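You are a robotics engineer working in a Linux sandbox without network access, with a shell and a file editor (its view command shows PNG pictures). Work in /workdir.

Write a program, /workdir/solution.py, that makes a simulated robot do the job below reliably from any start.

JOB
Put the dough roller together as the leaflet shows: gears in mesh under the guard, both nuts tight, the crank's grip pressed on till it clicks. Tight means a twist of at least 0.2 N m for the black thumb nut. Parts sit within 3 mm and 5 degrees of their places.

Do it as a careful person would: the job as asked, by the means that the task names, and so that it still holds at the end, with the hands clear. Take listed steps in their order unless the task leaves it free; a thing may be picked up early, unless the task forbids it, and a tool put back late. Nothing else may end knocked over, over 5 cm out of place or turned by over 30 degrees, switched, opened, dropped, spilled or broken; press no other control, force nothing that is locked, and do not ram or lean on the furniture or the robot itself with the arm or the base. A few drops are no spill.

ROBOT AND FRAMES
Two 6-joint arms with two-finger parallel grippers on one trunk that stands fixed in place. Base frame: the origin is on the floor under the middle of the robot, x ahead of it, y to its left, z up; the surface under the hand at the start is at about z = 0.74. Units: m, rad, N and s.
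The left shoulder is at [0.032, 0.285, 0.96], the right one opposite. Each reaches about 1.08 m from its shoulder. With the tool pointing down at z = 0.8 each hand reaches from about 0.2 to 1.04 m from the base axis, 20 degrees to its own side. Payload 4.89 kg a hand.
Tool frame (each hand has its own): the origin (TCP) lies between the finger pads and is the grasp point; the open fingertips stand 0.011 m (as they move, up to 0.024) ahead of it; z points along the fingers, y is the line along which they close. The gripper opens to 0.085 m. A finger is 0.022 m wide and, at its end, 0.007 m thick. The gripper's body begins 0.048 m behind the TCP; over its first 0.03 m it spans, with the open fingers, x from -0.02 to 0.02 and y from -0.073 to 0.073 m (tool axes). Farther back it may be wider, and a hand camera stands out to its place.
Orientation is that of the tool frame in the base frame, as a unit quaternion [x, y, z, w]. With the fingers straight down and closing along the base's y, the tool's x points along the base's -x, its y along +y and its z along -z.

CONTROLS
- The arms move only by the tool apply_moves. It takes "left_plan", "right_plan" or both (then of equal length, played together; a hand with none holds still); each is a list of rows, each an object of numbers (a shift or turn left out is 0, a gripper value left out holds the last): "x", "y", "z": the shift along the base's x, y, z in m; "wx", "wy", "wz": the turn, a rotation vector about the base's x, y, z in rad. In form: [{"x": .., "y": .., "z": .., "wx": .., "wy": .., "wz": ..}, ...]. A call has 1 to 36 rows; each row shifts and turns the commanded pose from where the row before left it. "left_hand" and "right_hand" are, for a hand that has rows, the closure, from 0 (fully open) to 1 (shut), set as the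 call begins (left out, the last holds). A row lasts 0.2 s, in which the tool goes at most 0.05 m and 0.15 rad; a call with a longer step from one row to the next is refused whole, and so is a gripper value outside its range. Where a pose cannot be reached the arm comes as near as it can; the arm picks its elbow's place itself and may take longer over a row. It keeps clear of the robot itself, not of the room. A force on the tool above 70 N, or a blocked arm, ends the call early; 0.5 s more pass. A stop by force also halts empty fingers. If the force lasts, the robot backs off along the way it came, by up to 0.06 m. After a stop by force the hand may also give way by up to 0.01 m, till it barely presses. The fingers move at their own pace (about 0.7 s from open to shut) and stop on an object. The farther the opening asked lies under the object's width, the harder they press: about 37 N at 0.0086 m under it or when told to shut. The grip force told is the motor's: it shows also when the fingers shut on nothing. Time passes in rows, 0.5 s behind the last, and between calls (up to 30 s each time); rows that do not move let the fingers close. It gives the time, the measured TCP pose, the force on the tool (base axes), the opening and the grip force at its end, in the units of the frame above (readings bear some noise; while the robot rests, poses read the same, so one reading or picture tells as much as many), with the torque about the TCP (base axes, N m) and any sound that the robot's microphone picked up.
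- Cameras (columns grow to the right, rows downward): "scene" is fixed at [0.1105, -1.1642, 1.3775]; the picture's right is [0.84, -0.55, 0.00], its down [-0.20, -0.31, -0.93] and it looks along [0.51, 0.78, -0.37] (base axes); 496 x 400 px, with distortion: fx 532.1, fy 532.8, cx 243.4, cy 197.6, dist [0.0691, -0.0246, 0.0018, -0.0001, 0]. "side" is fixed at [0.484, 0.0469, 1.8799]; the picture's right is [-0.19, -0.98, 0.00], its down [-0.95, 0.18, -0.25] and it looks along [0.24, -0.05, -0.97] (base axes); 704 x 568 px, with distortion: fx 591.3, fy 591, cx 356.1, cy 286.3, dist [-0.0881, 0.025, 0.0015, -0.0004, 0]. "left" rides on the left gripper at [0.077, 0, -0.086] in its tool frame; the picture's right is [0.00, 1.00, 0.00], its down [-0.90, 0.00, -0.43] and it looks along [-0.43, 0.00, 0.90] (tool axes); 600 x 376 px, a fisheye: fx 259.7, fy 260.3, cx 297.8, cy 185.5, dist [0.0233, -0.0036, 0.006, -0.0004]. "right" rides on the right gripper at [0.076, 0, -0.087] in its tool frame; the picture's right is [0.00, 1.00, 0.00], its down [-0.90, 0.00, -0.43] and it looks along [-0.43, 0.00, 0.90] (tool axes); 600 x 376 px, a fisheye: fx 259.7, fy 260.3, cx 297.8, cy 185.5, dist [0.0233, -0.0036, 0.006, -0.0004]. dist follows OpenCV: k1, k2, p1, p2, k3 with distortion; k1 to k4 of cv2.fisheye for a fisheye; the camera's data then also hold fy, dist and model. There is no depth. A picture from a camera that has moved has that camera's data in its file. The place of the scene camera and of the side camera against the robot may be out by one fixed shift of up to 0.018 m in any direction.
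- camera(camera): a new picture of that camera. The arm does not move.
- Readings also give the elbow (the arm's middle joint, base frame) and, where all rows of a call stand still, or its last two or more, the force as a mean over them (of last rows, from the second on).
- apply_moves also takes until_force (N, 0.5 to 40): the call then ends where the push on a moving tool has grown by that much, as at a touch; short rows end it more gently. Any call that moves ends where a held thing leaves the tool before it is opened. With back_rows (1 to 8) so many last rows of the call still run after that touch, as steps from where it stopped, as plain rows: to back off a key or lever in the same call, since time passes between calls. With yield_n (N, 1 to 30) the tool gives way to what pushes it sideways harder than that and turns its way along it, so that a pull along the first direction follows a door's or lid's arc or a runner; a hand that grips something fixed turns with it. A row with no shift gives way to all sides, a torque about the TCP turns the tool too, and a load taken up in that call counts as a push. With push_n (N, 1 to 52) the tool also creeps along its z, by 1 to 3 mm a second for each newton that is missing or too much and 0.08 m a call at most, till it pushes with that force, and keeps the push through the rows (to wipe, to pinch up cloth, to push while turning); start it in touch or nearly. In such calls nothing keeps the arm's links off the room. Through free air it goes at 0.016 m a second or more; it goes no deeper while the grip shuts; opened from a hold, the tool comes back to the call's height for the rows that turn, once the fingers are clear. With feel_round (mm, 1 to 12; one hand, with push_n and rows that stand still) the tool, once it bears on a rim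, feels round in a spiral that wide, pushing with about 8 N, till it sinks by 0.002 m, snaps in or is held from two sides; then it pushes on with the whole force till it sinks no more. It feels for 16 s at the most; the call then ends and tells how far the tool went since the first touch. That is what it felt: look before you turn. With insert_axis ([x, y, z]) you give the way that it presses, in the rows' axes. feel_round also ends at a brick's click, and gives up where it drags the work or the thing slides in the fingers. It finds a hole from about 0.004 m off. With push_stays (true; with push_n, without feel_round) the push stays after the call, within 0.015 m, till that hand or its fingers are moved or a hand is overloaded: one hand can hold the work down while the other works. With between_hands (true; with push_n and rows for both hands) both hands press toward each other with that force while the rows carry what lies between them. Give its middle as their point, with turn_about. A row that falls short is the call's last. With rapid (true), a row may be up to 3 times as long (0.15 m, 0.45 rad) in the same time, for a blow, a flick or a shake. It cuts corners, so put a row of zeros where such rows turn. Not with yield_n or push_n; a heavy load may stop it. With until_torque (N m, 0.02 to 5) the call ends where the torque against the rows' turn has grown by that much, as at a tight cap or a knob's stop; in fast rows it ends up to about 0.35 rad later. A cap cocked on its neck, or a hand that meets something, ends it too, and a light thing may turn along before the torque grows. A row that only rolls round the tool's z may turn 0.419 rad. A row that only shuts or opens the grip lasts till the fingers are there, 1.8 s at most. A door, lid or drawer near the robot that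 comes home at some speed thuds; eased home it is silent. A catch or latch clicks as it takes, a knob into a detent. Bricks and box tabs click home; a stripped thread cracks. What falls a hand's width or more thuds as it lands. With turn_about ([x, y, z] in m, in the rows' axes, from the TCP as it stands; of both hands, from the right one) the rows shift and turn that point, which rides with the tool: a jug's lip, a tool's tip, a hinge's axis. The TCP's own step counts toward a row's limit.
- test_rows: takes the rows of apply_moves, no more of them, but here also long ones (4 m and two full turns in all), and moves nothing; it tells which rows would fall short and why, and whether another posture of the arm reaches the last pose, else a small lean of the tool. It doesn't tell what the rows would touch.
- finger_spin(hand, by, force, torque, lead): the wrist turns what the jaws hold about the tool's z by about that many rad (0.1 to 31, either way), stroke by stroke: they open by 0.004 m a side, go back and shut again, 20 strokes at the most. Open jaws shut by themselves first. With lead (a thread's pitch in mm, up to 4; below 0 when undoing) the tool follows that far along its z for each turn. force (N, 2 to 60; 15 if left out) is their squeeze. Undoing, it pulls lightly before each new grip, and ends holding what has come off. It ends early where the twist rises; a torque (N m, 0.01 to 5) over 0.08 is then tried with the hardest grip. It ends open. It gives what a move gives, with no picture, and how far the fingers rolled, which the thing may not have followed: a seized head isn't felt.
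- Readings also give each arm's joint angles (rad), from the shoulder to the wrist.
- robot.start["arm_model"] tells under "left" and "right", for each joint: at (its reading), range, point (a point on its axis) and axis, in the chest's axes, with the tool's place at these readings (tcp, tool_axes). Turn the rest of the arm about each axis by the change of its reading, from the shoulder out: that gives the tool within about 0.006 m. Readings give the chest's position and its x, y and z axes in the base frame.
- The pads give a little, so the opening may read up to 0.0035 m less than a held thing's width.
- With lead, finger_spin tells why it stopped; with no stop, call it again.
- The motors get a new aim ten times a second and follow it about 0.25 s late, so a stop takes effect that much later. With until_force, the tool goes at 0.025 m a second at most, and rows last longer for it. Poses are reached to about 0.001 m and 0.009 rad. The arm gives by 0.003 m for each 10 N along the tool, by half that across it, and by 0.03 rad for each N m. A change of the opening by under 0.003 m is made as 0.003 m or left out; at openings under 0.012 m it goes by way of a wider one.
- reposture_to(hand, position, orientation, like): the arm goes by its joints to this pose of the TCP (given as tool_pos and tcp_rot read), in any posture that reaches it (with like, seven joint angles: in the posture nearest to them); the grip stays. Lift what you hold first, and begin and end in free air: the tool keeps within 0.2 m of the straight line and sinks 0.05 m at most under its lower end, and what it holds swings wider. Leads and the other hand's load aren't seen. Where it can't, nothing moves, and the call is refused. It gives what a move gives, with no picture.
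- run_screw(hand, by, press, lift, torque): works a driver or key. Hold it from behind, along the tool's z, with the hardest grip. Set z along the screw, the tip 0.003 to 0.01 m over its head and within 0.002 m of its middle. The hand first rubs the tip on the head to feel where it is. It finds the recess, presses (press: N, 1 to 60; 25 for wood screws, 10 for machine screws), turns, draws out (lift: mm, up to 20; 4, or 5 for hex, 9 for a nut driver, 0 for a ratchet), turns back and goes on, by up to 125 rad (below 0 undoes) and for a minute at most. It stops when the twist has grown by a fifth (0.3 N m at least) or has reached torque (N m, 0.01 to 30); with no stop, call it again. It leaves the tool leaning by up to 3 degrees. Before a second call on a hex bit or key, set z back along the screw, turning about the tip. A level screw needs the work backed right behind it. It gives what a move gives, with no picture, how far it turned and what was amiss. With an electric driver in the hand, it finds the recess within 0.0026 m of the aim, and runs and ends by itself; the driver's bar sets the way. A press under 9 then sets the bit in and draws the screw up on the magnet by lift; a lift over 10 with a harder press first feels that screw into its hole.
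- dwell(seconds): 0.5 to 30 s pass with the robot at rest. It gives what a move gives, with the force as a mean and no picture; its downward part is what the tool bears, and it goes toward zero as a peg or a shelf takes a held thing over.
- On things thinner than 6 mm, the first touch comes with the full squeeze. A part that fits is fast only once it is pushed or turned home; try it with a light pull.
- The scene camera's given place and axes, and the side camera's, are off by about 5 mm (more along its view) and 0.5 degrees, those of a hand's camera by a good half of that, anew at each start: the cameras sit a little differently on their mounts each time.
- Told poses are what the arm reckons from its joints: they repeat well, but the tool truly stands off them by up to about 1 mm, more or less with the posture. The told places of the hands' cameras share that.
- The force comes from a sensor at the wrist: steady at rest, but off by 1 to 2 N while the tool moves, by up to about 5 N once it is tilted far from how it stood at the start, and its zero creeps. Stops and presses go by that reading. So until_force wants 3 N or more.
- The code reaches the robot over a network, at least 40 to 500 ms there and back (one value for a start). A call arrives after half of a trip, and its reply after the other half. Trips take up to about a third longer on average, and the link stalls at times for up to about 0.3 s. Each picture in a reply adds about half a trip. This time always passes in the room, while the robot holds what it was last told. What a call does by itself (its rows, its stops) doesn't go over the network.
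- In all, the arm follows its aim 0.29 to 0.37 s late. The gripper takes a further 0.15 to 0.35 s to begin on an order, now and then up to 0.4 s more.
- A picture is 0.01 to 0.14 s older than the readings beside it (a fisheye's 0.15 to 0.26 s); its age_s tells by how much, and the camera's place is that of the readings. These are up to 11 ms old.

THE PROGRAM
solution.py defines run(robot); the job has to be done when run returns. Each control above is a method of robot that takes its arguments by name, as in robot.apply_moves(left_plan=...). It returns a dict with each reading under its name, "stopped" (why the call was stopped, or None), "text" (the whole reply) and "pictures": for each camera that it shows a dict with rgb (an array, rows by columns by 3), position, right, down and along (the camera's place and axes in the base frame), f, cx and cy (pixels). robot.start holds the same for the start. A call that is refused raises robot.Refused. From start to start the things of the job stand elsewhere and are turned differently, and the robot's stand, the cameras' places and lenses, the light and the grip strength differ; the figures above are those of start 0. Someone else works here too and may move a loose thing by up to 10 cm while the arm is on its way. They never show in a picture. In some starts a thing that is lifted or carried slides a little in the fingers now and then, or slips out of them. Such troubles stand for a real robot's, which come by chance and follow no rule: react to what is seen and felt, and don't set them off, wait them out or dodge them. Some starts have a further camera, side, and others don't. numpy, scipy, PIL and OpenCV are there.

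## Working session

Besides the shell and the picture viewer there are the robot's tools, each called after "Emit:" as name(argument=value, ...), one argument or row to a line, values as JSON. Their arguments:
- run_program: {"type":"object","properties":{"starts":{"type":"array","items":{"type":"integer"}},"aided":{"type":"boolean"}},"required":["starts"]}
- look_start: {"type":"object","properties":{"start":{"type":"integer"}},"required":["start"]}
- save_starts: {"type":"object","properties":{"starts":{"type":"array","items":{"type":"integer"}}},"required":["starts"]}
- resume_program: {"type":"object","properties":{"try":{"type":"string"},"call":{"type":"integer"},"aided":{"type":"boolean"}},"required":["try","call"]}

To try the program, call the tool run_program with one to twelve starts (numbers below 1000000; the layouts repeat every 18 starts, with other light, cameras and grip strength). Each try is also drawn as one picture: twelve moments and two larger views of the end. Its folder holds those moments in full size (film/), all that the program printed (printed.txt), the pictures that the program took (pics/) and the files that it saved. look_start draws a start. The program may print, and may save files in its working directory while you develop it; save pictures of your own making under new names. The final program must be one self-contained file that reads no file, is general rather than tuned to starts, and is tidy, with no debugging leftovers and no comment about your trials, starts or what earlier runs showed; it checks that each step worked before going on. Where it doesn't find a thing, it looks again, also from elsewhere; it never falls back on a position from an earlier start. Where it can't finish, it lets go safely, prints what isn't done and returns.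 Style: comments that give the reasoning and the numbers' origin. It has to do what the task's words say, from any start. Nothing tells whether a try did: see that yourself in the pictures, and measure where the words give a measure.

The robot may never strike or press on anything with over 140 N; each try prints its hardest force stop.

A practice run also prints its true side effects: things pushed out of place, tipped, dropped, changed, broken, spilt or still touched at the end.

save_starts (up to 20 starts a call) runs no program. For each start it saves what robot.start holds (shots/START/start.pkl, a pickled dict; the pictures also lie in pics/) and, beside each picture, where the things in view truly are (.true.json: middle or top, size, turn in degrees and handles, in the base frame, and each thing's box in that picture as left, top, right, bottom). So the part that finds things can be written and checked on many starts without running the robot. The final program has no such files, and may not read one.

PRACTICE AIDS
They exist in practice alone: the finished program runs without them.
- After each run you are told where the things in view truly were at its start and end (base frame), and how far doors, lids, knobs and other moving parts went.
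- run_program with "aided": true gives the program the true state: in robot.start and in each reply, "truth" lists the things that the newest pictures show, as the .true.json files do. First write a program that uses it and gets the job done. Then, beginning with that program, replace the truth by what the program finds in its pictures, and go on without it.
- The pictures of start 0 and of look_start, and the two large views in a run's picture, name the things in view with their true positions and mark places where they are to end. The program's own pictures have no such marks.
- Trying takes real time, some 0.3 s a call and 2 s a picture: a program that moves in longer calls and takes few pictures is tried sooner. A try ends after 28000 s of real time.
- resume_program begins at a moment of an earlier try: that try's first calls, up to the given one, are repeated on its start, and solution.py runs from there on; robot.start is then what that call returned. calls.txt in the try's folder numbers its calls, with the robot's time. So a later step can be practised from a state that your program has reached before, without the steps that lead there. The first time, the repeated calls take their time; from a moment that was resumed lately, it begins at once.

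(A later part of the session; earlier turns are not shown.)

```bash
cd /workdir; cat src/n_hands* src/l_plan*
```

```text
# ---------------------------------------------------------------------------------------------
# Taking parts and setting them down
# ---------------------------------------------------------------------------------------------

class Handler:
    """Takes parts, sets them down on free spots, and turns them over there where that is needed."""

    # The lightest touch that the wrist's sensor tells from its own error in motion.
    TOUCH = 5.0

    def __init__(self, arms, world, mover, eyes):
        self.arms, self.world, self.mover, self.eyes = arms, world, mover, eyes
        # For each hand, the number of the grasp that it last took.
        self.grasps = {}
        # For each hand, a list of the stop at which it last took something; empty if that had fallen there.
        self.origins = {}
        # For each push on a part so far, where its middle was and the way that it was pushed.
        self.pushes = []

    def guarded(self, hand, goal, step=0.005, force=TOUCH + 2):
        """A straight move that expects to meet nothing."""
        stopped = self.arms.slide(hand, goal, step, until_force=force)
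        if stopped:
            raise Setback(stopped)

    def free_stops(self, thing, keep_out=()):
        """Stops for a thing on the few best free spots of the table, lying and turned every way."""
        world, kind, rests = self.world, thing.kind, thing.kind.rests
        items = world.items(thing)
        x, y = np.meshgrid(*(np.arange(low, high, 0.02) for low, high in zip(*world.AREA)))
        spots = np.c_[x.ravel(), y.ravel(), np.full(x.size, FLOOR)]
        spots = spots[world.inland(spots) > 0.6 * kind.shape.radius]
        room = np.min([shape.distance(apply(inverse(T), spots + height * EZ))
                       for shape, T in [*items, *keep_out] for height in (0.004, 0.025)], 0)
        room -= np.linalg.norm(np.ptp(apply(rests[0], kind.shape.corners), axis=0)[:2]) / 2
        # Good spots leave room for a leaning hand, and lie where both arms reach with ease.
        tools = moved(np.tile(DOWN, (len(spots), 1, 1)), spots + 0.05 * EZ)
        reach = sum(np.minimum(strain(joints_for(hand, tools)), 1.5) for hand in HANDS)
        costs = np.where(room > 0.012, reach - 40 * np.minimum(room, 0.09)
                         + 3 * np.linalg.norm(spots[:, :2] - (0.55, 0), axis=1), np.inf)
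        stops = []
        for _ in range(4):
            spot = spots[costs.argmin()]
            if np.isfinite(costs.min()):
                for rest in rests:
                    poses = []
                    for T in (shift(*spot) @ S @ rest for S in spun(EZ, 12)):
                        poses += [] if any(kind.alike(T, other) for other in poses) else [T]
                    stops += [Stop(kind, T, items).shun(self.mover.wariness) for T in poses]
            costs[np.linalg.norm(spots - spot, axis=1) < 0.12] = np.inf
        return stops

    def plan(self, thing, start, goal):
        """The first carry of the best chain from start to the goal, or None."""
        _, chain = best_chain(start.shun(self.mover.wariness), goal.shun(self.mover.wariness),
                              lambda _: self.free_stops(thing))
        return chain[0] if chain else None

    def grab(self, hand, thing, j, play, alone=True):
        """Closes the hand on a thing with its grasp j, after a last look at it from just before."""
        arms, back = self.arms, shift(z=-Stop.RUN_IN)
        grasp, width = thing.kind.grasps[j], thing.kind.widths[j]
        if alone:
            self.mover.park(OTHER[hand])
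        arms.open_to(hand, min(width + 2 * play, FULL_OPENING))
        self.mover.go(hand, thing.pose @ grasp @ back, alone)
        view, planned = self.mover.look(hand), thing.pose
        if thing is self.world.frame or thing.seat is not None:
            self.eyes.locate_frame(view)
        elif not self.eyes.measure(thing, [view], 3) or gap_between(thing.pose, planned)[1] > 25:
            self.mover.troubles.append(planned @ grasp)
            raise Setback(f"the {thing.kind.name} is not where it was")
        tool = thing.pose @ grasp
        try:
            self.guarded(hand, tool @ back)
            self.guarded(hand, tool)
            arms.open_to(hand, 0)
            if not self._spans(hand, thing.kind.spans[j]) or arms.opening(hand) > width + 2 * MM:
                raise Setback(f"the hand has not got the {thing.kind.name}")
        except Setback:
            self.mover.troubles.append(tool)
            self.withdraw(hand, width + 2 * play)
            raise

    def withdraw(self, hand, opening):
        """Opens the hand and draws it back along its fingers."""
        self.mover.loads[hand] = None
        self.arms.open_to(hand, min(opening, FULL_OPENING))
        self.arms.slide(hand, self.arms.aim[hand] @ shift(z=-Stop.RUN_IN), 0.012)

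    def take(self, thing, start, h, j):
        hand, kind = HANDS[h], thing.kind
        variant, play = start.choice(h, j)
        self.world.move(thing, variant)
        self.grab(hand, thing, j, play)
        # The fingers centre and square the part; along their pads it stays as far off as the arm was.
        x, _, z = (inverse(thing.pose @ kind.grasps[j]) @ self.arms.tool(hand))[:3, 3]
        self.mover.loads[hand] = thing, shift(-x, 0, -z) @ inverse(kind.grasps[j])
        self.grasps[hand], self.origins[hand] = j, [] if thing.fallen else [start]
        thing.fallen, tool = False, self.arms.aim[hand]
        try:
            for by in start.way[::-1]:
                # The heaviest part weighs 5 N, and that counts as a push.
                self.guarded(hand, moved(tool, by), force=20)
        except Setback:
            if self.keeps(hand):
                # It has caught or turned in the fingers: it goes back, to be taken in another way.
                self.mover.troubles.append(tool)
                self.arms.slide(hand, tool, 0.005, until_force=self.TOUCH + 2)
                self.release(hand, play)
            raise

    def release(self, hand, play):
        thing, in_hand = self.mover.loads[hand]
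        thing.pose = self.arms.tool(hand) @ in_hand
        self.withdraw(hand, thing.kind.widths[self.grasps[hand]] + 2 * play)

    def set_down(self, hand, stop):
        thing, in_hand = self.mover.loads[hand]
        T, play = stop.choice(HANDS.index(hand), self.grasps[hand])
        self.mover.go(hand, moved(T, stop.way[0]) @ inverse(in_hand))
        with contextlib.suppress(Setback):
            self.eyes.locate_held(hand, self.mover.look(hand))
        tool = T @ inverse(self.mover.loads[hand][1])
        for by in stop.way:
            self.guarded(hand, moved(tool, by))
        self.arms.slide(hand, moved(tool, -0.004 * EZ), 0.0025, until_force=self.TOUCH)
        thing.fallen = not self.holds(hand)
        if not self.keeps(hand):
            raise Setback(f"the {thing.kind.name} has slipped")
        self.release(hand, play)
        thing.pose = T

    def set_aside(self, thing, keep_out):
        """Puts a part that is in the way on a free spot; tells whether there was one that it could be taken to."""
        self.eyes.inspect(thing)
        start = taking_stop(thing, self.world.items(thing)).shun(self.mover.wariness)
        _, chain = plan_carries(start, self.free_stops(thing, keep_out) or [start])
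        if not chain or chain[0][1] is start:
            return False
        _, stop, h, j = chain[0]
        self.take(thing, start, h, j)
        self.set_down(HANDS[h], stop)
        self.eyes.inspect(thing)
        return True

    def _nudges(self, thing):
        """The ways to push a part that the hand has room for: cost, hand, the tool's start and its shift."""
        world, kind, items = self.world, thing.kind, self.world.items(thing)
        obstacles = Obstacles(items)
        for side in sideways(thing, items):
            ahead, way = unit(side), side + Touch.SHORT * MM * unit(side)
            first = pose(axes_from(EZ, np.cross(EZ, ahead)), (*thing.middle[:2], kind.footing(thing.pose)))
            tips = Touch(list(nudging_tips(apply(inverse(first), thing.points))))
            if not len(tips.grasps):
                continue
            cost, chain = plan_carries(Stop(tips, first, world.items(), ()).shun(self.mover.wariness),
                                       [Stop(tips, moved(first, way), items, [-way])])
            if chain and world.inland(thing.middle + side) > min(0.03, world.inland(thing.middle)):
                # It should end where it can be taken, or at least with more room over it.
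                cost += min(Stop(kind, moved(thing.pose, side), items).cheapest()[0], 12)
                cost -= 100 * obstacles.clearance(np.r_[thing.middle + side + 0.09 * EZ, 0.05])
                # A push that has left it where it was is not worth much again.
                cost += 6 * sum(np.linalg.norm(middle - thing.middle) < 0.015 and pushed @ ahead > 0.7
                                for middle, pushed in self.pushes)
                yield cost, HANDS[chain[0][2]], first @ tips.grasps[chain[0][3]], way

    def nudge(self, thing):
        """Pushes a part that the fingers cannot get round to a more open spot, with the shut fingertips."""
        _, hand, tool, way = min(self._nudges(thing), key=lambda nudge: nudge[0], default=(None,) * 4)
        if hand is None:
            raise Setback(f"no hand can get at the {thing.kind.name}")
        self.mover.park(OTHER[hand])
        self.arms.open_to(hand, 0)
        self.mover.go(hand, tool @ shift(z=-Stop.RUN_IN))
        self.mover.troubles.append(tool)
        self.pushes.append((thing.middle, unit(way)))
        try:
            self.guarded(hand, tool)
            self.arms.slide(hand, moved(tool, way), 0.004, until_force=self.TOUCH + 3)
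            thing.pose, thing.fallen = moved(thing.pose, (self.arms.tool(hand) - tool)[:3, 3]), True
            self.arms.slide(hand, tool, 0.008)
        finally:
            self.withdraw(hand, 0)

    def _spans(self, hand, width):
        """Whether the fingers are on something that wide. The pads give by up to 3.5 mm."""
        return bool(self.arms.opening(hand) > max(width - 4.5 * MM, width / 2))

    def holds(self, hand):
        """Whether the hand has a load, and still has it as it took it."""
        load = self.mover.loads[hand]
        slipped = "left the tool" in str(self.arms.reading["stopped"])
        return bool(load) and not slipped and self._spans(hand, load[0].kind.spans[self.grasps[hand]])

    def keeps(self, hand):
        """Whether the hand has a load in any way: one that has slid may be caught again by a narrower part."""
        if self.mover.loads[hand] and not self.holds(hand):
            # The fingers may still be closing.
            self.arms.follow({hand: [self.arms.aim[hand]]}, rest=5)
        return bool(self.mover.loads[hand]) and self.arms.opening(hand) > 2 * MM

    def _resting_stops(self, hand):
        """The stops at which the held part can be let go: where it was taken, then the best free ones."""
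        thing, h, j = self.mover.loads[hand][0], HANDS.index(hand), self.grasps[hand]
        origins = self.origins[hand] if self.holds(hand) else []
        for stop in origins + sorted(self.free_stops(thing), key=lambda stop: stop.best[h, j]):
            while np.isfinite(stop.best[h, j]) and not stop.settled(h, j):
                pass
            if np.isfinite(stop.best[h, j]):
                yield stop

    def empty_hands(self):
        """After a setback: sets down what is still held, and notes what has fallen."""
        for hand in HANDS:
            for stop in itertools.islice(self._resting_stops(hand), 4) if self.keeps(hand) else ():
                with contextlib.suppress(Setback):
                    self.set_down(hand, stop)
                if not self.keeps(hand):
                    break
            if self.keeps(hand):
                raise Setback(f"the {self.mover.loads[hand][0].kind.name} cannot be set down")
            if self.mover.loads[hand]:
                thing, in_hand = self.mover.loads[hand]
                thing.pose, thing.fallen, self.mover.loads[hand] = self.arms.tool(hand) @ in_hand, True, None
                thing.pose = self.world.dropped(thing)

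    def let_go(self, hand):
        """The last resort: lowers the held part right where it is until something bears it."""
        height = self.arms.aim[hand][2, 3] - FLOOR
        self.arms.slide(hand, moved(self.arms.aim[hand], -height * EZ), 0.004, until_force=self.TOUCH)
        self.release(hand, Stop.PLAYS[0])


# ---------------------------------------------------------------------------------------------
# Choosing hands and grasps
# ---------------------------------------------------------------------------------------------

class Stop:
    """A pose at which a part is taken or let go, and what each grasp of each hand costs there.

    Costs start as lower bounds from reach and lean. The slow test for room is made on demand."""

    # The open hand comes and goes along its fingers, over this length.
    RUN_IN = 0.045
    # The gap on either side between the open fingers and the part: the widest that fits is used.
    PLAYS = 0.009, 0.004

    def __init__(self, kind, T, items, way=(0.045 * EZ,), liking=None):
        """way holds the shifts from T that the part comes through, the farthest first. liking gives
        further costs of tool poses. The other arm is parked meanwhile."""
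        self.kind, self.pose, self.items, self.way = kind, T, items, np.reshape(way, (-1, 3))
        tools = (T @ kind.turns)[:, None] @ kind.grasps
        # The wrist would meet the table at more than 65 degrees from the vertical.
        upright = -tools[..., 2, 2]
        costs = np.where(upright > 0.42, kind.grasp_costs + 3 * (1 - upright), np.inf)
        for width in np.unique(kind.widths):
            spheres = hand_spheres(width)
            lowest = (tools[..., 2, :3] @ spheres[:, :3].T - spheres[:, 3]).min(-1) + tools[..., 2, 3]
            costs[(kind.widths == width) & (lowest < FLOOR + MM)] = np.inf
        costs = costs + (liking(tools) if liking else 0)
        self.costs = np.array([costs + strain(joints_for(hand, tools)) for hand in HANDS], np.float32)
        self.best, self.plays = self.costs.min(1), {}

    def shun(self, wariness):
        """Adds the costs that wariness gives for the tool poses; returns the stop."""
        self.costs += wariness((self.pose @ self.kind.turns)[:, None] @ self.kind.grasps)
        self.best = self.costs.min(1)
        return self

    def obstacles(self):
        return {hand: Obstacles(self.items, stout_spheres(OTHER[hand], PARKED)) for hand in HANDS}

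    def only(self, hand, other_at=PARKED):
        """Leaves the stop to one hand, while the other arm is in that posture; returns the stop."""
        self.obstacles[hand] = Obstacles(self.items, stout_spheres(OTHER[hand], other_at))
        self.costs[HANDS.index(OTHER[hand])] = np.inf
        self.best = self.costs.min(1)
        return self

    def choice(self, h, j):
        """The cheapest variant of grasp j for hand h: the part's pose under its symmetry, and the play."""
        m = self.costs[h, :, j].argmin()
        return self.pose @ self.kind.turns[m], self.plays[h, m, j]

    def settled(self, h, j):
        """Whether the cost of this grasp is exact; if it is not, one more variant is tested."""
        m = self.costs[h, :, j].argmin()
        if (h, m, j) in self.plays:
            return True
        tool = self.pose @ self.kind.turns[m] @ self.kind.grasps[j]
        cost, self.plays[h, m, j] = self._crowding(HANDS[h], tool, self.kind.widths[j])
        self.costs[h, m, j] += cost
        self.best[h, j] = self.costs[h, :, j].min()
        return False

    def _crowding(self, hand, tool, width):
        obstacles = self.obstacles[hand]
        corners = np.r_[self.way, np.zeros((1, 3))]
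        shifts = np.concatenate([np.linspace(a, b, 3, endpoint=False) for a, b in zip(corners, corners[1:])]
                                + [corners[-1:]])
        carried = np.array([moved(tool, by) for by in shifts])
        backed = np.array([tool @ shift(z=-back) for back in np.linspace(0, self.RUN_IN, 4)])
        gap = obstacles.clearance(placed(carried, hand_spheres(width)))
        if gap > MM and obstacles.arm_clearance(hand, joints_for(hand, np.r_[carried[::3], backed[-1:]])) > 0.012:
            for play in self.PLAYS:
                open_gap = obstacles.clearance(placed(backed, hand_spheres(width + 2 * play)))
                if open_gap > (3 * MM if play > self.PLAYS[-1] else MM):
                    return 2 * (1 - ramp(min(gap, open_gap), 0, 7 * MM)) ** 2 + 0.3 * (play < self.PLAYS[0]), play
        return np.inf, 0.0

    def cheapest(self):
        """The cost, hand and grasp of the best way to hold the part here."""
        while True:
            h, j = np.unravel_index(self.best.argmin(), self.best.shape)
            if not np.isfinite(self.best[h, j]) or self.settled(h, j):
                return self.best[h, j], h, j


def passes(thing, items, shifts):
    """Whether a thing can go through these shifts. It may pass as close to the items as it lies, but no closer."""
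    points = thing.points
    swept = (points + np.reshape(shifts, (-1, 1, 3))).reshape(-1, 3)
    for shape, T in items:
        if np.linalg.norm(apply(T, shape.middle) - thing.middle) < shape.radius + thing.kind.shape.radius + 0.1:
            now, then = (shape.distance(apply(inverse(T), cloud)).min() for cloud in (points, swept))
            if then < min(now - MM, 2 * MM):
                return False
    return True


def sideways(thing, items):
    """The level shifts by which a thing could slide, the short ones first."""
    for reach, S in itertools.product((0.025, 0.05), spun(EZ, 12)):
        if passes(thing, items, np.linspace(0, reach * S[:3, 0], 12) + MM * EZ):
            yield reach * S[:3, 0]


def taking_stop(thing, items):
    """The stop at which a loose part is taken: straight up, unless it has to be drawn from under something."""
    rise = np.linspace(0.004, 0.08, 20)[:, None] * EZ
    for side in () if passes(thing, items, rise) else sideways(thing, items):
        if passes(thing, items, side + rise):
            stop = Stop(thing.kind, thing.pose, items, [side + Stop.RUN_IN * EZ, side + MM * EZ])
            if np.isfinite(stop.cheapest()[0]):
                return stop
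    return Stop(thing.kind, thing.pose, items)


class Touch:
    """Poses from which the shut fingertips can push on something, in the form of a kind's grasps."""

    # They stand this far (mm) short of the touch.
    SHORT = 5

    def __init__(self, tips):
        self.grasps, self.turns = np.reshape(tips, (-1, 4, 4)) @ shift(z=-finger_lead(0)), np.eye(4)[None]
        self.widths = self.grasp_costs = np.zeros(len(tips))


def first_touch(tip, points, grow=0.0):
    """How far the shut pads, which end at this pose and are grown by so much, go along x to meet one of the points."""
    half = np.array([11, 9.5, 18]) * MM + grow
    local = apply(inverse(tip @ at(0, 0, -18)), points)
    runs = (local[..., None] + np.outer(half, (1, -1))) / (tip[0, :3, None] + 1e-9)
    enter, leave = runs.min(2).max(1), runs.max(2).min(1)
    return enter[enter < leave].min(initial=np.inf)


def nudging_tips(points):
    """Fingertips that lean every way, just short of meeting these points of a thing as they go along x.
    The thing stands on the plane z = 0, with its middle over the origin."""
    end, tall = MM * np.array(list(itertools.product((-11, 11), (-9.5, 9.5), [0]))), points[:, 2].max()
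    for height, lean, roll in itertools.product((3 * MM, 0.35 * tall, 0.7 * tall), (0, 20, 40, 58), range(0, 360, 90)):
        for side in range(0, 360 if lean else 90, 45):
            tip = turn(EZ, side) @ turn(EY, lean) @ DOWN @ turn(EZ, roll)
            tip = shift(z=height - apply(tip, end)[:, 2].min()) @ tip
            run = first_touch(tip, points)
            # Pads that would only graze it, or meet it only far on, would not push it.
            if first_touch(tip, points, -3 * MM) < run + 0.01:
                yield shift(run - Touch.SHORT * MM) @ tip


# Setting a part down and taking it anew is worth this much awkwardness.
REGRASP_COST = 6.0


def plan_carries(start, goals, waysides=(), most=4):
    """The cheapest chain of carries from start to one of the goals, by way of the wayside stops.
    Returns its cost and a list of (from, to, hand, grasp), which is empty if there is no chain."""
    stops = [*goals, *waysides]
    table = np.array([stop.best for stop in stops]).reshape(len(stops), -1)
    while True:
        # rests[k] holds, for each stop, the cost from there on with at most k more carries.
        rests = [np.where(np.arange(len(stops)) < len(goals), 0, np.inf)]
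        for _ in range(most - 1 if waysides else 0):
            onward = (table + (table + rests[-1][:, None]).min(0)).min(1) + REGRASP_COST
            rests.append(np.minimum(rests[0], onward))
        chain, here, total = [], start, None
        for rest in rests[::-1]:
            costs = here.best.ravel() + table + rest[:, None]
            k, grasp = np.unravel_index(costs.argmin(), costs.shape)
            total = costs[k, grasp] if total is None else total
            if not np.isfinite(total):
                return total, []
            chain.append((here, stops[k], *np.unravel_index(grasp, here.best.shape)))
            here = stops[k]
            if k < len(goals):
                break
        if all(stop.settled(h, j) for *ends, h, j in chain for stop in ends):
            return total, chain
        for _, stop, _, _ in chain:
            table[stops.index(stop)] = stop.best.ravel()


def best_chain(start, goal, waysides):
    """The same for one goal. waysides(kind) gives the wayside stops; it is only asked if they might help."""
    cost, chain = plan_carries(start, [goal])
    return (cost, chain) if cost < 1.5 * REGRASP_COST else plan_carries(start, [goal], waysides(start.kind))
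```

```bash
cd /workdir; grep -E "SETBACK|SLID|FIND|found|SITE|ASIDE|NUDGE|END|REFUSED" runs/036_start103/log.txt | cut -c1-220 | head -60; cat dev/lg.sh; cat dev/build.sh
```

```text
[72] SITE [-100.   20.    0.] [-0.  0. 80.] cpu13
[238] SETBACK stopped in row 26 (right hand): the held thing left the tool; the commanded pose is now the measured one < do fill fit_in go >
[246] FIND AGAIN keeper
[258]   found [32.3  27.91 11.28] [  45.99 -102.54  106.86]
[258] FIND AGAIN keeper
[268]   found [ 0.03 -0.07 -0.01] [-0.    0.   -0.01]
[562] SETBACK stopped in row 6 (right hand): the held thing left the tool; the commanded pose is now the measured one < do fill fit_in guarded >
[570] FIND AGAIN dough table
[580]   found [127.59  10.22 101.61] [ 22.56 175.87   0.02]
[580] FIND AGAIN dough table
[612]   found [ -5.45 -42.04   0.51] [   8.16   -2.37 -179.74]
[612] NUDGE dough table [16.7  61.81 57.53]
[612] SETBACK no hand can get at the dough table < do fill make_room nudge >
[616] FIND AGAIN dough table
[634]   found [  0.75 -19.53 -49.98] [ 90.17 -12.01   4.58]
[634] NUDGE dough table [-22.86  62.47  65.84]
[634] SETBACK no hand can get at the dough table < do fill make_room nudge >
[638] FIND AGAIN dough table
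[650]   found [ -2.42  -0.7  -19.6 ] [ 0.34  3.85 -0.17]
[650] NUDGE dough table [-20.65  61.17  46.16]
[650] SETBACK no hand can get at the dough table < do fill make_room nudge >
[655] FIND AGAIN dough table
[728]   found [-0.81  0.86 -0.06] [ 0.3   0.29 -0.27]
[728] NUDGE dough table [-22.32  59.64  46.36]
[728] SETBACK no hand can get at the dough table < do fill make_room nudge >
[733] FIND AGAIN dough table
[744]   found [ 0.98 -4.26  0.14] [ 1.35 -1.22 -1.07]
[744] NUDGE dough table [-18.22  62.53  48.03]
[744] SETBACK no hand can get at the dough table < do fill make_room nudge >
[749] FIND AGAIN dough table
[778]   found [ 11.91 102.05  -0.9 ] [  -1.62    2.26 -178.1 ]
[778] NUDGE dough table [-5.06 60.08 45.79]
[785] FIND AGAIN dough table
[805]   found [ 11.92 -62.13  67.79] [ 90.06 -12.93  -1.63]
[805] NUDGE dough table [-26.64  60.51  56.56]
[805] SETBACK no hand can get at the dough table < do fill make_room nudge >
[809] FIND AGAIN dough table
[819]   found [0.53 1.48 0.78] [-0.07  0.22  0.12]
[819] NUDGE dough table [-27.89  60.7   57.26]
[819] SETBACK no hand can get at the dough table < do fill make_room nudge >
[823] FIND AGAIN dough table
[833]   found [ -7.52 -45.88   0.01] [-0.45 -5.56  0.07]
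[833] NUDGE dough table [17.93 64.42 57.44]
[833] SETBACK no hand can get at the dough table < do fill make_room nudge >
[837] FIND AGAIN dough table
[865]   found [   2.44   19.07 -135.17] [ -23.93 -172.89   -1.48]
[865] NUDGE dough table [-0.48 59.02 38.08]
[865] SETBACK no hand can get at the dough table < do fill make_room nudge >
[870] FIND AGAIN dough table
[997]   found [328.86 -33.86 135.91] [178.96 -14.1    0.25]
[997] NUDGE dough table [-10.06 389.65  58.53]
[997] SETBACK no hand can get at the dough table < do fill make_room nudge >
[1001] FIND AGAIN dough table
[1011]   found [ -5.91   9.71 -24.4 ] [ -4.53 -18.56   1.01]
[1011] NUDGE dough table [-15.88 401.25  36.19]
[1011] SETBACK no hand can get at the dough table < do fill make_room nudge >
[1013] END t=4361.2 cpu1511 ['thud']
#!/bin/sh
# lg.sh RUN FROM TO : the log without the routine lines
awk -v a=${2:-0} -v b=${3:-99999} '{n=substr($1,2)+0} n>=a&&n<=b' $( [ -d /workdir/runs/$1 ] && echo /workdir/runs/$1/log.txt || ls /workdir/runs/$1*/log.txt | head -1) | grep -v "apply [0-9]* {'.*_hand'" | grep -v "{'until_force': \(7.0\|20\)}.* w[0-9.]*  $" | sed 's/the force on the tool changed by as much as was asked.*/FORCE/; s/until_force/uf/; s/  */ /g' | cut -c1-${4:-210}
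#!/bin/sh
# build.sh            final program;  build.sh -d [state.pkl] [more files]   with the harness
cd /workdir
if [ "$1" = "-d" ]; then shift; cat src/*.py dev/debug.py > solution.py
  case "$1" in *.pkl) echo "RESUME = '$(realpath $1)'" >> solution.py; shift;; esac
  for f in "$@"; do cat $f >> solution.py; done
else cat src/*.py "$@" | grep -v "#DBG" > solution.py; fi
python3 -m py_compile solution.py && rm -rf __pycache__
```

```bash
cd /workdir; cat src/a_base* src/h_arms* src/k_mover*
```

```text
"""Puts the dough roller together in the order of its leaflet.

The hands' cameras do all the seeing. A survey finds the parts by their outlines and colours, and
pictures of the frame from many sides measure how each camera sits on its hand. From then on each
part is measured just before it is taken, and again in the hand, in one picture with the place it
goes to, so that the errors of arm and camera cancel. Every fit is felt going in and looked at
afterwards; a part that was moved, slid or fell is looked for anew and taken again.
"""

import contextlib
import functools
import itertools

import cv2
import numpy as np
from scipy import ndimage
from scipy.spatial import ConvexHull
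from scipy.spatial.transform import Rotation

MM = 0.001
EX, EY, EZ = np.eye(3)
HANDS = ("left", "right")
OTHER = {"left": "right", "right": "left"}
# The height of the table's top, from the robot's description.
FLOOR = 0.74


class Setback(Exception):
    """A step went wrong in a way that a fresh look and another attempt may mend."""

    # How many of a step's attempts this uses up.
    weight = 1


class Missing(Setback):
    """A thing was looked for everywhere, and from several sides, in vain."""

    weight = 4


# ---------------------------------------------------------------------------------------------
# Poses: 4 x 4 matrices, in metres. Where it says so, a function takes stacks of them as well.
# ---------------------------------------------------------------------------------------------

def unit(v):
    v = np.asarray(v, float)
    return v / (np.linalg.norm(v, axis=-1, keepdims=True) + 1e-12)


def pose(rotation=None, position=(0, 0, 0)):
    T = np.eye(4)
    if rotation is not None:
        T[:3, :3] = rotation
    T[:3, 3] = position
    return T


def shift(x=0.0, y=0.0, z=0.0):
    return pose(None, (x, y, z))


def at(x, y, z):
    """A shift that is given in mm."""
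    return shift(x * MM, y * MM, z * MM)


def turn(axis, degrees):
    return pose(cv2.Rodrigues(np.radians(degrees) * np.asarray(axis, float))[0])


def inverse(T):
    return pose(T[:3, :3].T, -T[:3, :3].T @ T[:3, 3])


def apply(T, points):
    return np.asarray(points, float) @ T[:3, :3].T + T[:3, 3]


def moved(T, by):
    """T, or a stack, shifted in the outer axes."""
    T = T.copy()
    T[..., :3, 3] += by
    return T


def twisted(T, twist):
    """T shifted by twist[:3] and turned about its own origin by twist[3:], in the outer axes."""
    return pose(cv2.Rodrigues(np.array(twist[3:], float))[0] @ T[:3, :3], T[:3, 3] + twist[:3])


def twist_between(A, B):
    return np.r_[B[:3, 3] - A[:3, 3], Rotation.from_matrix(B[:3, :3] @ A[:3, :3].T).as_rotvec()]


def gap_between(A, B):
    """Distance (m) and angle (degrees) between two poses."""
    twist = twist_between(A, B)
    return np.linalg.norm(twist[:3]), np.degrees(np.linalg.norm(twist[3:]))


def line_between(A, B, step, swing=0.14):
    """Evenly spaced poses after A up to B, at most step (m) and swing (rad) apart."""
    twist = twist_between(A, B)
    count = int(max(np.linalg.norm(twist[:3]) / step, np.linalg.norm(twist[3:]) / swing)) + 1
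    return [twisted(A, twist * (k + 1) / count) for k in range(count)]


def axes_from(z, y):
    """The rotation with this z axis whose y axis lies nearest to the given one."""
    z = unit(z)
    x = unit(np.cross(y, z))
    return np.stack([x, np.cross(z, x), z], 1)


def levelled(T):
    """T turned by the least angle that makes its z axis point straight up."""
    return twisted(T, np.r_[0, 0, 0, np.cross(T[:3, 2], EZ)])


def grounded(T):
    """T levelled, and with its origin on the table."""
    return moved(levelled(T), (FLOOR - T[2, 3]) * EZ)


# ---------------------------------------------------------------------------------------------
# Talking to the robot
# ---------------------------------------------------------------------------------------------

class Arms:
    """Moves the hands through absolute poses, and keeps the latest readings."""

    ROWS_PER_CALL = 36

    def __init__(self, robot):
        self.robot, self.reading = robot, robot.start
        self.aim = {hand: self.tool(hand) for hand in HANDS}
        self.sounds = []
        # How each camera sits on its hand as told (a mean, as single readings are rounded),
        # and the correction to that, which calibrate() measures.
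        self.told_mounts = {hand: [] for hand in HANDS}
        self.mounts = {hand: np.eye(4) for hand in HANDS}

    def tool(self, hand):
        return pose(Rotation.from_quat(self.reading[hand + "_tcp_rot"]).as_matrix(), self.reading[hand + "_tool_pos"])

    def joints(self, hand):
        q = joints_for(hand, self.tool(hand))
        return q if np.isfinite(q).all() else np.delete(self.reading[hand + "_joint angles"], 2)

    def opening(self, hand):
        return self.reading[hand + "_grip_width"]

    def force(self, hand):
        return np.array(self.reading[hand + "_wrist_force"])

    def call(self, control, hands, **arguments):
        """Runs a control that moves these hands; tells why it stopped, or None."""
        try:
            self.reading = getattr(self.robot, control)(**arguments)
        except self.robot.Refused as refusal:
            raise Setback(f"the robot refused: {refusal}") from refusal
        if self.reading.get("heard"):
            self.sounds.append(str(self.reading["heard"]))
        for hand in hands:
            # A stop, and any control that steers by itself, leaves the aim at the measured pose.
            if self.reading["stopped"] or control != "apply_moves":
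                self.aim[hand] = self.tool(hand)
        return self.reading["stopped"]

    def follow(self, paths, rest=2, **options):
        """Plays a list of poses for each hand, then rests so many rows, as the arm runs late."""
        paths = {hand: [*path, *[path[-1]] * rest] for hand, path in paths.items()}
        for first in range(0, max(map(len, paths.values())), self.ROWS_PER_CALL):
            plans, ends = {}, {}
            for hand, path in paths.items():
                part = [self.aim[hand], *path[first:first + self.ROWS_PER_CALL]]
                plans[hand + "_plan"] = [dict(zip(("x", "y", "z", "wx", "wy", "wz"), map(float, twist_between(a, b))))
                                         for a, b in zip(part, part[1:])]
                ends[hand] = part[-1]
            stopped = self.call("apply_moves", paths, **plans, **options)
            if stopped:
                return stopped
            self.aim.update(ends)
            if any(self._fell_short(hand, 0.008) for hand in paths):
                self.aim.update({hand: self.tool(hand) for hand in paths})
                return "the arm fell short of a pose"
        # Rows are relative, so a smaller miss would stay for all later moves.
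        self.aim.update({hand: self.tool(hand) for hand in paths if self._fell_short(hand, 0.003)})
        return None

    def _fell_short(self, hand, by):
        """A row out of reach ends a call without a word, and the robot goes on from where it has got to.
        An arm that presses on something is off its aim too, but only because it gives: at 2 N to the mm or more."""
        distance, angle = gap_between(self.tool(hand), self.aim[hand])
        return (distance > by or angle > 3) and np.linalg.norm(self.force(hand)) < 2 * by / MM

    def slide(self, hand, goal, step=0.025, **options):
        return self.follow({hand: line_between(self.aim[hand], goal, step)}, **options)

    def settle(self, hand, goal, lever=0.0):
        """Reaches goal as exactly as the arm can, for a point that far ahead of the TCP.

        The arm ignores errors under 1 mm and 0.009 rad, but follows a larger step well. So the
        goal is approached from just beyond those bounds, and what is still missing is added."""
        aside = goal @ shift(z=-3 * MM) @ turn(EZ, 1.5)
        for _ in range(3):
            stopped = self.follow({hand: [*line_between(self.aim[hand], aside, 0.02), goal]})
            if stopped:
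                return stopped
            miss = twist_between(goal, self.tool(hand))
            if np.linalg.norm(miss[:3] + np.cross(miss[3:], lever * goal[:3, 2])) < 0.45 * MM:
                break
            self.aim[hand] = self.tool(hand)
        return None

    def open_to(self, hand, width):
        """Sets the opening, and waits for the fingers, which may begin up to 0.75 s late."""
        if abs(width - self.opening(hand)) > 3 * MM:
            closure = float(np.clip(1 - width / FULL_OPENING, 0, 1))
            self.follow({hand: [self.aim[hand]]}, rest=4, **{hand + "_hand": closure})

    def look(self, hand, known):
        picture = self.robot.camera(camera=hand)["pictures"][hand]
        view = View(hand, picture, self.mounts, opening=self.opening(hand), known=known)
        self.told_mounts[hand].append(twist_between(CAMERA_ON_TOOL, inverse(self.tool(hand)) @ view.told))
        view.tool = view.told @ inverse(twisted(CAMERA_ON_TOOL, np.median(self.told_mounts[hand], 0)))
        return view


# ---------------------------------------------------------------------------------------------
# Getting about
# ---------------------------------------------------------------------------------------------

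# An idle arm waits folded at its own side, out of the other one's way.
PARKED = joints_for("right", shift(0.3, -0.62, 1.2) @ DOWN)


def raised(q, angle):
    """The posture with the shoulder drawn back and the tool's direction kept."""
    return q - angle * np.array([0, 1, 0, 1, 0, 0])


def joint_line(hand, a, b, step, swing):
    """Postures after a up to b, so close that the tool goes at most step (m) and swing (rad)."""
    count = 2
    while True:
        postures = np.linspace(a, b, count + 1)
        tools = tool_at(hand, postures)
        steps = np.linalg.norm(np.diff(tools[:, :3, 3], axis=0), axis=1)
        cosines = (np.einsum("nij,nij->n", tools[1:, :3, :3], tools[:-1, :3, :3]) - 1) / 2
        excess = max(steps.max() / step, np.arccos(min(1, cosines.min())) / swing)
        if excess <= 1:
            return postures[1:]
        count = int(count * excess) + 1


@functools.lru_cache
def viewpoints(distance, elevations):
    """Tool poses whose camera sees the origin 12 degrees above the picture's middle, past the fingers."""
    return np.array([turn(EZ, azimuth) @ turn(EY, 90 + elevation) @ shift(z=-distance) @ turn(EZ, roll)
                     @ turn(EX, -12) @ inverse(CAMERA_ON_TOOL) for elevation in elevations
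                     for azimuth in range(0, 360, 30) for roll in range(0, 360, 30)])


class Trip:
    """Finds a free way between two postures: the postures after start, up to the goal, or None."""

    # Long ways are gone this high over the table: above the guard, the tallest loose part,
    # in case somebody has put it elsewhere.
    HEIGHT = 0.16
    # A load is kept lower where there is room, so that it neither falls hard nor rolls far if it
    # slips. It gets a wider berth there, as it may have swung in the fingers.
    LOAD_HEIGHTS = 0.05, 0.075, 0.1, 0.125
    MARGIN, LOAD_MARGIN = 0.012, 0.025

    def __init__(self, hand, goal, spheres, obstacles, start):
        """The spheres cover the hand and its load."""
        self.hand, self.start, self.goal, self.spheres, self.obstacles = hand, start, goal, spheres, obstacles

    def _room(self, postures):
        # Work on a part may have left the arm a little beyond the joint ranges that plans keep to.
        within = np.clip(postures, JOINT_LOW + 1e-3, JOINT_HIGH - 1e-3)
        return min(self.obstacles.clearance(placed(tool_at(self.hand, postures), self.spheres)),
                   self.obstacles.arm_clearance(self.hand, within))

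    def _height(self, a, b=None):
        """The least height of hand and load over the table, in a posture or on the way to another."""
        postures = a if b is None else np.linspace(a, b, 12)
        return placed(tool_at(self.hand, postures), self.spheres)[..., 2].min() - 0.004 - FLOOR

    def _clear(self, a, b, margin=MARGIN):
        # Near an end that is itself close to something, it is enough not to come closer.
        gap = min([1] + [self._room(end) for end in (a, b) if end is self.start or end is self.goal])
        margin = min(margin, 0.8 * gap, gap - 0.5 * MM)
        postures = joint_line(self.hand, a, b, 0.015, 0.1)
        return all(self._room(part) > margin for part in np.array_split(postures, len(postures) // 8 + 1))

    def _shifted(self, q, by):
        return joints_for(self.hand, moved(tool_at(self.hand, q), by))

    def _aloft(self, q, extra, straight):
        """A posture at the height for long ways: straight up if that is asked and in reach, else swung up."""
        above = self._shifted(q, EZ * (max(0, self.HEIGHT - self._height(q)) + 0.4 * extra))
        if straight and np.isfinite(strain(above)):
            return above
        enough = (angle for angle in np.arange(0, 0.9, 0.03) if self._height(raised(q, angle)) > self.HEIGHT)
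        return raised(q, next(enough, 0.9) + extra)

    def low_start(self, off_frame):
        """The postures for a load's first stretch: straight toward the goal and low, for as far as there is room.
        One that has to rise anyway does so before it is over the frame, out of which it would be hard to get."""
        if self._height(self.start) > self.LOAD_HEIGHTS[-1]:
            return []
        way, tools = [self.start], tool_at(self.hand, np.array([self.start, self.goal]))
        stations = [self.start, *joint_line(self.hand, self.start, self.goal, 0.05, 0.4)]
        spots = np.linspace(*tools[:, :3, 3], len(stations))
        if self._height(self.goal) > self.LOAD_HEIGHTS[-1]:
            spots = itertools.takewhile(lambda spot: off_frame(spot) > 0.06, spots)
        for q, spot in zip(stations, spots):
            onto_line = (spot - tool_at(self.hand, q)[:3, 3]) * (1, 1, 0)
            for height in self.LOAD_HEIGHTS:
                low = self._shifted(q, onto_line + (height - self._height(q)) * EZ)
                if (np.isfinite(strain(low)) and np.abs(low - q).max() < 1.5
                        and self._room(low) > self.LOAD_MARGIN and self._clear(way[-1], low, self.LOAD_MARGIN)):
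                    way.append(low)
                    break
            else:
                break
        return way[1:]

    def direct_way(self):
        twist = twist_between(*tool_at(self.hand, np.array([self.start, self.goal])))
        short = np.linalg.norm(twist[:2]) < 0.06 and np.linalg.norm(twist[3:]) < 0.52
        if (short or self._height(self.start, self.goal) > self.HEIGHT) and self._clear(self.start, self.goal):
            return [self.goal]

    def high_way(self):
        """Ways grow from both ends until two of them can be joined: first simply higher and higher,
        then with ever wider detours."""
        random, trees = np.random.default_rng(0), ([[self.start]], [[self.goal]])
        for attempt, (own, other) in itertools.product(range(250), (trees, trees[::-1])):
            spread = max(0, attempt - 11) / 250 * np.array([0.6, 0.6, 0.9, 0.9, 0.9, 1.5])
            way = own[random.integers(len(own)) if attempt > 40 and attempt % 2 else 0]
            via = self._aloft(way[-1], 0.08 * (attempt % 6), attempt % 12 < 6) + spread * random.normal(size=6)
            if np.isfinite(strain(via)) and self._height(via) > self.HEIGHT - 0.01 and self._clear(way[-1], via):
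                own.append(way + [via])
                for back in other[1:][-2:]:
                    if self._height(via, back[-1]) > self.HEIGHT - 0.01 and self._clear(via, back[-1]):
                        whole = own[-1] + back[::-1]
                        return whole[1:] if own is trees[0] else whole[-2::-1]


class Mover:
    """Takes the arms from pose to pose without touching anything."""

    def __init__(self, arms, world):
        self.arms, self.world = arms, world
        # For each hand, None or the thing that it holds and that thing's pose in the tool frame.
        self.loads = {hand: None for hand in HANDS}
        # The tool poses at which something went wrong: the next attempt had better be different.
        self.troubles = []

    def wariness(self, tools):
        """A cost for each of the tool poses: 2 for every trouble within some 3 cm and 15 degrees of it."""
        costs = np.zeros(tools.shape[:-2])
        for T in self.troubles:
            cosines = ((tools[..., :3, :3] * T[:3, :3]).sum((-1, -2)) - 1) / 2
            costs += 2 * np.exp(20 * (cosines - 1) - ((tools[..., :3, 3] - T[:3, 3]) ** 2).sum(-1) / 0.04 ** 2)
        return costs

    def obstacles(self, hand, *without, other_at=None):
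        """What this hand has to spare; the other arm counts where it is, or in the postures given."""
        held = [load[0] for load in self.loads.values() if load]
        other = OTHER[hand]
        other_arm = stout_spheres(other, self.arms.joints(other) if other_at is None else other_at).reshape(-1, 4)
        return Obstacles(self.world.items(*held, *without) + self.world.unseen, other_arm)

    def _spheres(self, hand):
        spheres = hand_spheres(self.arms.opening(hand))
        if self.loads[hand]:
            thing, in_hand = self.loads[hand]
            spheres = np.r_[spheres, placed(in_hand, thing.kind.spheres)]
        return spheres

    def route(self, hand, goal):
        """The way to the joints goal as legs, each a list of postures, after which the arm pauses."""
        trip = functools.partial(Trip, hand, goal, self._spheres(hand), self.obstacles(hand))
        start = self.arms.joints(hand)
        low = trip(start).low_start(self.world.off_frame) if self.loads[hand] and not trip(start).direct_way() else []
        for legs in [[low[:1], low[1:]]] * (len(low) > 2) + [[]]:
            rest = trip(low[-1] if legs else start)
            way = rest.direct_way() or rest.high_way()
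            if way:
                return legs + [[q] for q in way]
        self.troubles.append(tool_at(hand, goal))
        raise Setback("there is no free way for the arm")

    def go(self, hand, goal, alone=True):
        """Brings the tool to goal; the other arm makes room first, unless it is wanted where it is."""
        if alone:
            self.park(OTHER[hand])
        joints = joints_for(hand, goal)
        if not np.isfinite(strain(joints)):
            raise Setback("a pose is out of reach")
        # Rows stay under the robot's limits of 0.05 m and 0.15 rad; loads are carried more slowly.
        step = 0.028 if self.loads[hand] else 0.047
        path, last = line_between(self.arms.aim[hand], self.arms.tool(hand), step), self.arms.joints(hand)
        for leg in self.route(hand, joints):
            for posture in leg:
                if np.abs(posture - last).max() > 1e-3:
                    path += list(tool_at(hand, joint_line(hand, last, posture, step, 0.135)))
                last = posture
            # The arm runs late, and would cut the corner.
            path.append(path[-1])
        stopped = self.arms.follow({hand: path + [goal]}, rest=1)
        if stopped:
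            self.troubles.append(goal)
            raise Setback(stopped)

    def park(self, hand):
        if np.abs(self.arms.joints(hand) - PARKED).max() > 0.05:
            self.go(hand, tool_at(hand, PARKED), alone=False)

    def gripper(self, hand):
        return gripper_shape(self.arms.opening(hand)), self.arms.tool(hand)

    def look(self, hand):
        if self.loads[hand]:
            thing, in_hand = self.loads[hand]
            thing.pose = self.arms.tool(hand) @ in_hand
        return self.arms.look(hand, self.world.items())

    def look_at(self, points, distance, elevations, hands=HANDS, unlike=(), through=(), beside=None):
        """An empty hand's picture of one or more points from that far, if possible from other sides than the
        views in unlike. The things in through may stand in the line of sight. The other arm is parked
        first, unless beside holds the postures that it is at work in."""
        points = np.reshape(points, (-1, 3))
        target, lowest = points.mean(0), FLOOR + Trip.HEIGHT * (1 if beside is None else 0.5)
        tools = moved(viewpoints(distance, elevations), target)
        cameras = tools @ CAMERA_ON_TOOL
        costs, postures = [], []
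        for hand in hands:
            postures.append(joints_for(hand, tools))
            cost = strain(postures[-1]) + 0.15 * np.nan_to_num(np.abs(postures[-1] - self.arms.joints(hand))).sum(1)
            cost += 5 * np.linalg.norm(apply(MIRROR[hand], ARM_BASE) - target)
            for view in unlike:
                same_side = unit(cameras[:, :3, 3] - target) @ unit(view.camera[:3, 3] - target)
                same_roll = cameras[:, :3, 0] @ view.camera[:3, 0]
                cost += 3 * np.exp(4 * (same_side - 1)) + 1.5 * np.exp(1.5 * (same_roll - 1))
            costs.append(cost + 1.5 * (1 + tools[:, 2, 2]) + self.wariness(tools))
        blockers = self.world.items(*through) + ([] if beside is None else [self.gripper(OTHER[hands[0]])])
        obstacles = [self.obstacles(hand, other_at=PARKED if beside is None else beside) for hand in hands]

        def shown(eye):
            """The share of the points that show from there. A single point has to do so by a margin."""
            return 1 - np.mean(np.any([np.zeros(len(points))] + [
                shape.hides(apply(inverse(T), eye), apply(inverse(T), points), 0.005 if len(points) == 1 else 0.001)
                for shape, T in blockers], 0))

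        for k, n in zip(*np.unravel_index(np.argsort(costs, axis=None), np.shape(costs))):
            if not np.isfinite(costs[k][n]):
                break
            hand, spheres = hands[k], placed(tools[n], hand_spheres(FULL_OPENING))
            if (spheres[:, 2].min() > lowest
                    and min(obstacles[k].clearance(spheres), obstacles[k].arm_clearance(hand, postures[k][n])) > 0.03
                    and shown(cameras[n, :3, 3]) > 0.4):
                self.go(hand, tools[n], alone=beside is None)
                self.arms.open_to(hand, FULL_OPENING)
                return self.look(hand)
        if distance < 0.5:
            return self.look_at(points, distance + 0.06, elevations, hands, unlike, through, beside)
        if beside is None and through is not self.world.things:
            # Something that lies deep between others shows at least in part from right above.
            return self.look_at(points, 0.26, (70, 85), HANDS, unlike, self.world.things)
        raise Setback("no camera can be brought to look there")
```

```bash
cd /workdir; cat dev/dry.py; cat dev/lv.py; cat dev/t20.py; cat dev/mock.py | head -120
```

```text
src=open('/workdir/dev/plan.py').read();exec(src[:src.index("if __name__")])
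import traceback
Eyes.measure=lambda *a,**k:True
Eyes._gone=lambda *a:False
Eyes.refutes=lambda *a:False
Eyes.locate_frame=lambda *a:None
def lh(s,hand,view,bound_for=None,twice=False):
    if twice or (bound_for is not None and os.environ.get('ALL') and not getattr(s,'was',0) is s.mover.loads[hand][0]):
        s.was=s.mover.loads[hand][0];pts=apply(s.was.pose,s.was.kind.spheres[:,:3]);target=pts.mean(0)
        try:
            side=s.mover.look_at(pts,0.2,(20,35,50),(OTHER[hand],),[view]*3,[s.was],joints_for(hand,np.array([view.tool,bound_for])))
            a,b=side.camera[:3,3]-target,view.camera[:3,3]-target;LOG[-1]+=f'(s{np.degrees(np.arccos(unit(a)@unit(b))):.0f},{np.linalg.norm(a)*100:.0f})'
        except Setback as e: LOG[-1]+=f'(NOSIDE {str(e)[:12]})'
Eyes.locate_held=lh
import os
Eyes.locate_fitted=lambda *a:1.
Job.screw=lambda s,p,h,*a:(s.arms.slide(h,s.arms.aim[h]@shift(z=-.002)),s.tight_nuts.append(p))
Eyes.crank_roll=lambda *a:0.
_hr=Eyes.hexagon_roll
Eyes.hexagon_roll=lambda s:_hr(s)*0
_pp=Job.pressing_poses
def pp(s):
    r=_pp(s);LOG.append('NOHOLD' if r[2] is None else f'hold{((inverse(s.world.frame.pose)@r[2])[:3,3]*1e3).round()}{np.degrees(np.arccos(-r[2][2,2]*.99999)):.0f}');return r
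Job.pressing_poses=pp
_pg=Job.press_grip
def pg(s):
    h=_pg(s);s.arms.sounds.append('snap');LOG.append(f'push:{h[0]}{np.degrees(np.arccos(-s.arms.tool(h)[2,2]*.99999)):.0f}');return h
Job.press_grip=pg
fit_roll=lambda k,T,*a:T
_grab=Handler.grab;LOG=[]
def grab(s,hand,thing,j,play,alone=True):
    grasp,width=thing.kind.grasps[j],thing.kind.widths[j]
    s.arms.robot.stopw=width;_grab(s,hand,thing,j,play,alone)
    t=s.arms.tool(hand);LOG.append(f'{thing.kind.name.split()[-1][:3]}:{hand[0]}{np.degrees(np.arccos(-t[2,2]*.99999)):.0f}'+'n'*(play<.005))
Handler.grab=grab
_am=Mock.apply_moves
def am(s,**k):
    for h in HANDS:
        if k.get(h+'_hand')==1: k[h+'_hand']=1-s.stopw/.085
    return _am(s,**k)
Mock.apply_moves=am
_rel=Handler.release
def rel(s,hand,play):
    LOG[-1]+=f'>{np.degrees(np.arccos(-s.arms.tool(hand)[2,2]*.99999)):.0f}'+'n'*(play<.005);_rel(s,hand,play)
Handler.release=rel
_lw=Trip.low_start
def lw(s,*a):
    w=_lw(s,*a)
    if os.environ.get('LOW'):
        d=np.linalg.norm((tool_at(s.hand,s.start)-tool_at(s.hand,s.goal))[:2,3])
        LOG[-1]+=f'[{d*100:.0f}:'+('-' if not w else ''.join(str(round((s._height(q)-.05)/.025)) for q in w)+f',s{np.linalg.norm((tool_at(s.hand,w[-1])-tool_at(s.hand,s.goal))[:2,3])*100:.0f}')+']'
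    return w
Trip.low_start=lw
Job.prepare=lambda s:None
Job.ATTEMPTS=1
_chk=Job.check
def chk(s,place,views,**k):
    th=place.thing;s.world.move(th,th.kind.nearest_turn(s.world.frame.pose@place.seat,th.pose));_chk(s,place,views,**k)
Job.check=chk
if __name__=='__main__':
  for s in map(int,sys.argv[1:]):
    t0=time.time();r,J=mockjob(s);LOG.clear()
    try: J.work()
    except Setback as e: LOG.append('FAIL '+str(e)+' '+' '.join(f.name for f in traceback.extract_tb(e.__traceback__)[3:]))
    print(s,r.calls,r.pics,f'{r.rows/5:.0f}s cpu{time.time()-t0:.0f}',*LOG)
exec(open('/workdir/dev/core.py').read())
import sys,os
from PIL import Image
K=Kinds();KN={k.name:k for k in vars(K).values() if isinstance(k,Kind)}
def rundir(r): return glob.glob(f'/workdir/runs/{r}')[0] if glob.glob(f'/workdir/runs/{r}') else glob.glob(f'/workdir/runs/{r}*')[0]
def load(r,n,off=0):
    d=rundir(r);hand,tool,op,st=pickle.load(open(f'{d}/v_{n:03d}.pkl','rb'))
    vs=sorted(int(f.split('_')[-1][:-4]) for f in glob.glob(d+'/v_*.pkl'));ps=sorted((f for f in glob.glob(d+'/pics/*t.json') if '/000_' not in f and 'true' not in f),key=lambda f:int(f.split('/')[-1].split('_')[0]))
    f=ps[len(ps)-len(vs)+vs.index(n)];p=json.load(open(f));p['rgb']=np.array(Image.open(f[:-4]+'png').convert('RGB'))
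    v=View(hand,p,st['mounts'],tool,op);v.tag=str(n);v.n=n
    W=World.__new__(World);W.kinds=K;W.things=[];W.unseen=[];W.bounds=st['bounds']
    for nm,T,seat,f in st['things']:
        t=Thing(KN[nm],T);t.seat=seat;W.things.append(t)
    v.known=W.items();v.load=st['loads'][hand] and (W.things[st['loads'][hand][0]],st['loads'][hand][1])
    return v,W

def raw(r,*ns,cols=3):
    ims=[]
    for n in ns:
        im=np.ascontiguousarray(load(r,n)[0].rgb[...,::-1]);cv2.putText(im,str(n),(5,18),0,.6,(0,255,255),2);ims.append(im)
    sheet(ims,min(cols,len(ims)))
def tw(A,B,ax=None):
    ax=A[:3,:3] if ax is None else ax
    return twist_between(A,B)@np.kron(np.eye(2),ax)*[1e3,1e3,1e3,57.3,57.3,57.3]
from lv import *
import time
class A: pass
def setup(run,n):
    v,W=load(run,n)
    mover=Mover.__new__(Mover); mover.troubles=[]; mover.world=W
    return v,W,Handler(None,W,mover,None)
if __name__=='__main__':
    v,W,H=setup('034_start96',595)
    v2,W2=load('034_start96',603)
    c=W.all(K.crank)[0]; c.pose=W2.all(K.crank)[0].pose
    F=W.frame.pose
    print('crank in frame',(inverse(F)@c.pose)[:3]*[1,1,1,1e3], c.middle)
    t=time.time()
    ns=sorted(H._nudges(c),key=lambda n:n[0]); print(time.time()-t)
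    for cost,hand,tool,way in ns:
        sp=placed(np.array([moved(tool,way*s) for s in np.linspace(0,1,56)]),hand_spheres(0))
        d=np.array([(c.kind.shape.distance(apply(inverse(c.pose),s[:,:3]))-s[:,3]).min() for s in sp])
        hit=np.argmax(d<0) if (d<0).any() else None
        tip=apply(tool,finger_lead(0)*EZ)
        print(f'{cost:.1f}',hand,way@F[:3,:3]*1e3,'tip',apply(inverse(F),tip)*1e3,'lean',round(np.degrees(np.arccos(-tool[2,2]))),'hit',hit,'deepest',round(d.min()*1e3,1))
    st=taking_stop(c,W.items(c)); print(st.cheapest())
    print(np.isfinite(st.costs).sum())
exec(open('/workdir/dev/core.py').read())
import sys; sys.path.insert(0,'/workdir/dev')
from truth import things as truth_things
class Mock:
    class Refused(Exception): pass
    def __init__(s,n):
        s.start=pickle.load(open(f'/workdir/shots/{n}/start.pkl','rb')); s.T={h:tool_of(s.start,h) for h in HANDS}; s.w={h:.085 for h in HANDS}
        s.rows=0; s.calls=0; s.pics=0; s.start['truth']=truth_things(n)
    def reading(s):
        r={'stopped':None,'text':''}
        for h in HANDS:
            r[h+'_tool_pos']=s.T[h][:3,3].copy(); r[h+'_tcp_rot']=Rotation.from_matrix(s.T[h][:3,:3]).as_quat(); r[h+'_grip_width']=s.w[h]; r[h+'_wrist_force']=np.zeros(3); r[h+'_moment']=np.zeros(3)
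            r[h+'_joint angles']=np.insert(joints_for(h,s.T[h]),2,0)
        return r
    def apply_moves(s,**k):
        s.calls+=1
        for h in HANDS:
            if h+'_hand' in k: s.w[h]=.085*(1-k[h+'_hand'])
            for row in k.get(h+'_plan',[]):
                t=np.array([row[a] for a in('x','y','z','wx','wy','wz')])
                assert np.linalg.norm(t[:3])<=.05 and np.linalg.norm(t[3:])<=.15,t
                s.T[h]=twisted(s.T[h],t)
                assert np.isfinite(joints_for(h,s.T[h])).all()
        s.rows+=max(len(k.get(h+'_plan',[])) for h in HANDS)
        return s.reading()
    def camera(s,camera):
        s.pics+=1;p=dict(s.start['pictures'][camera]); C=s.T[camera]@CAMERA_ON_TOOL
        p.update(position=C[:3,3],right=C[:3,0],down=C[:3,1],along=C[:3,2]); return {'pictures':{camera:p}}
```

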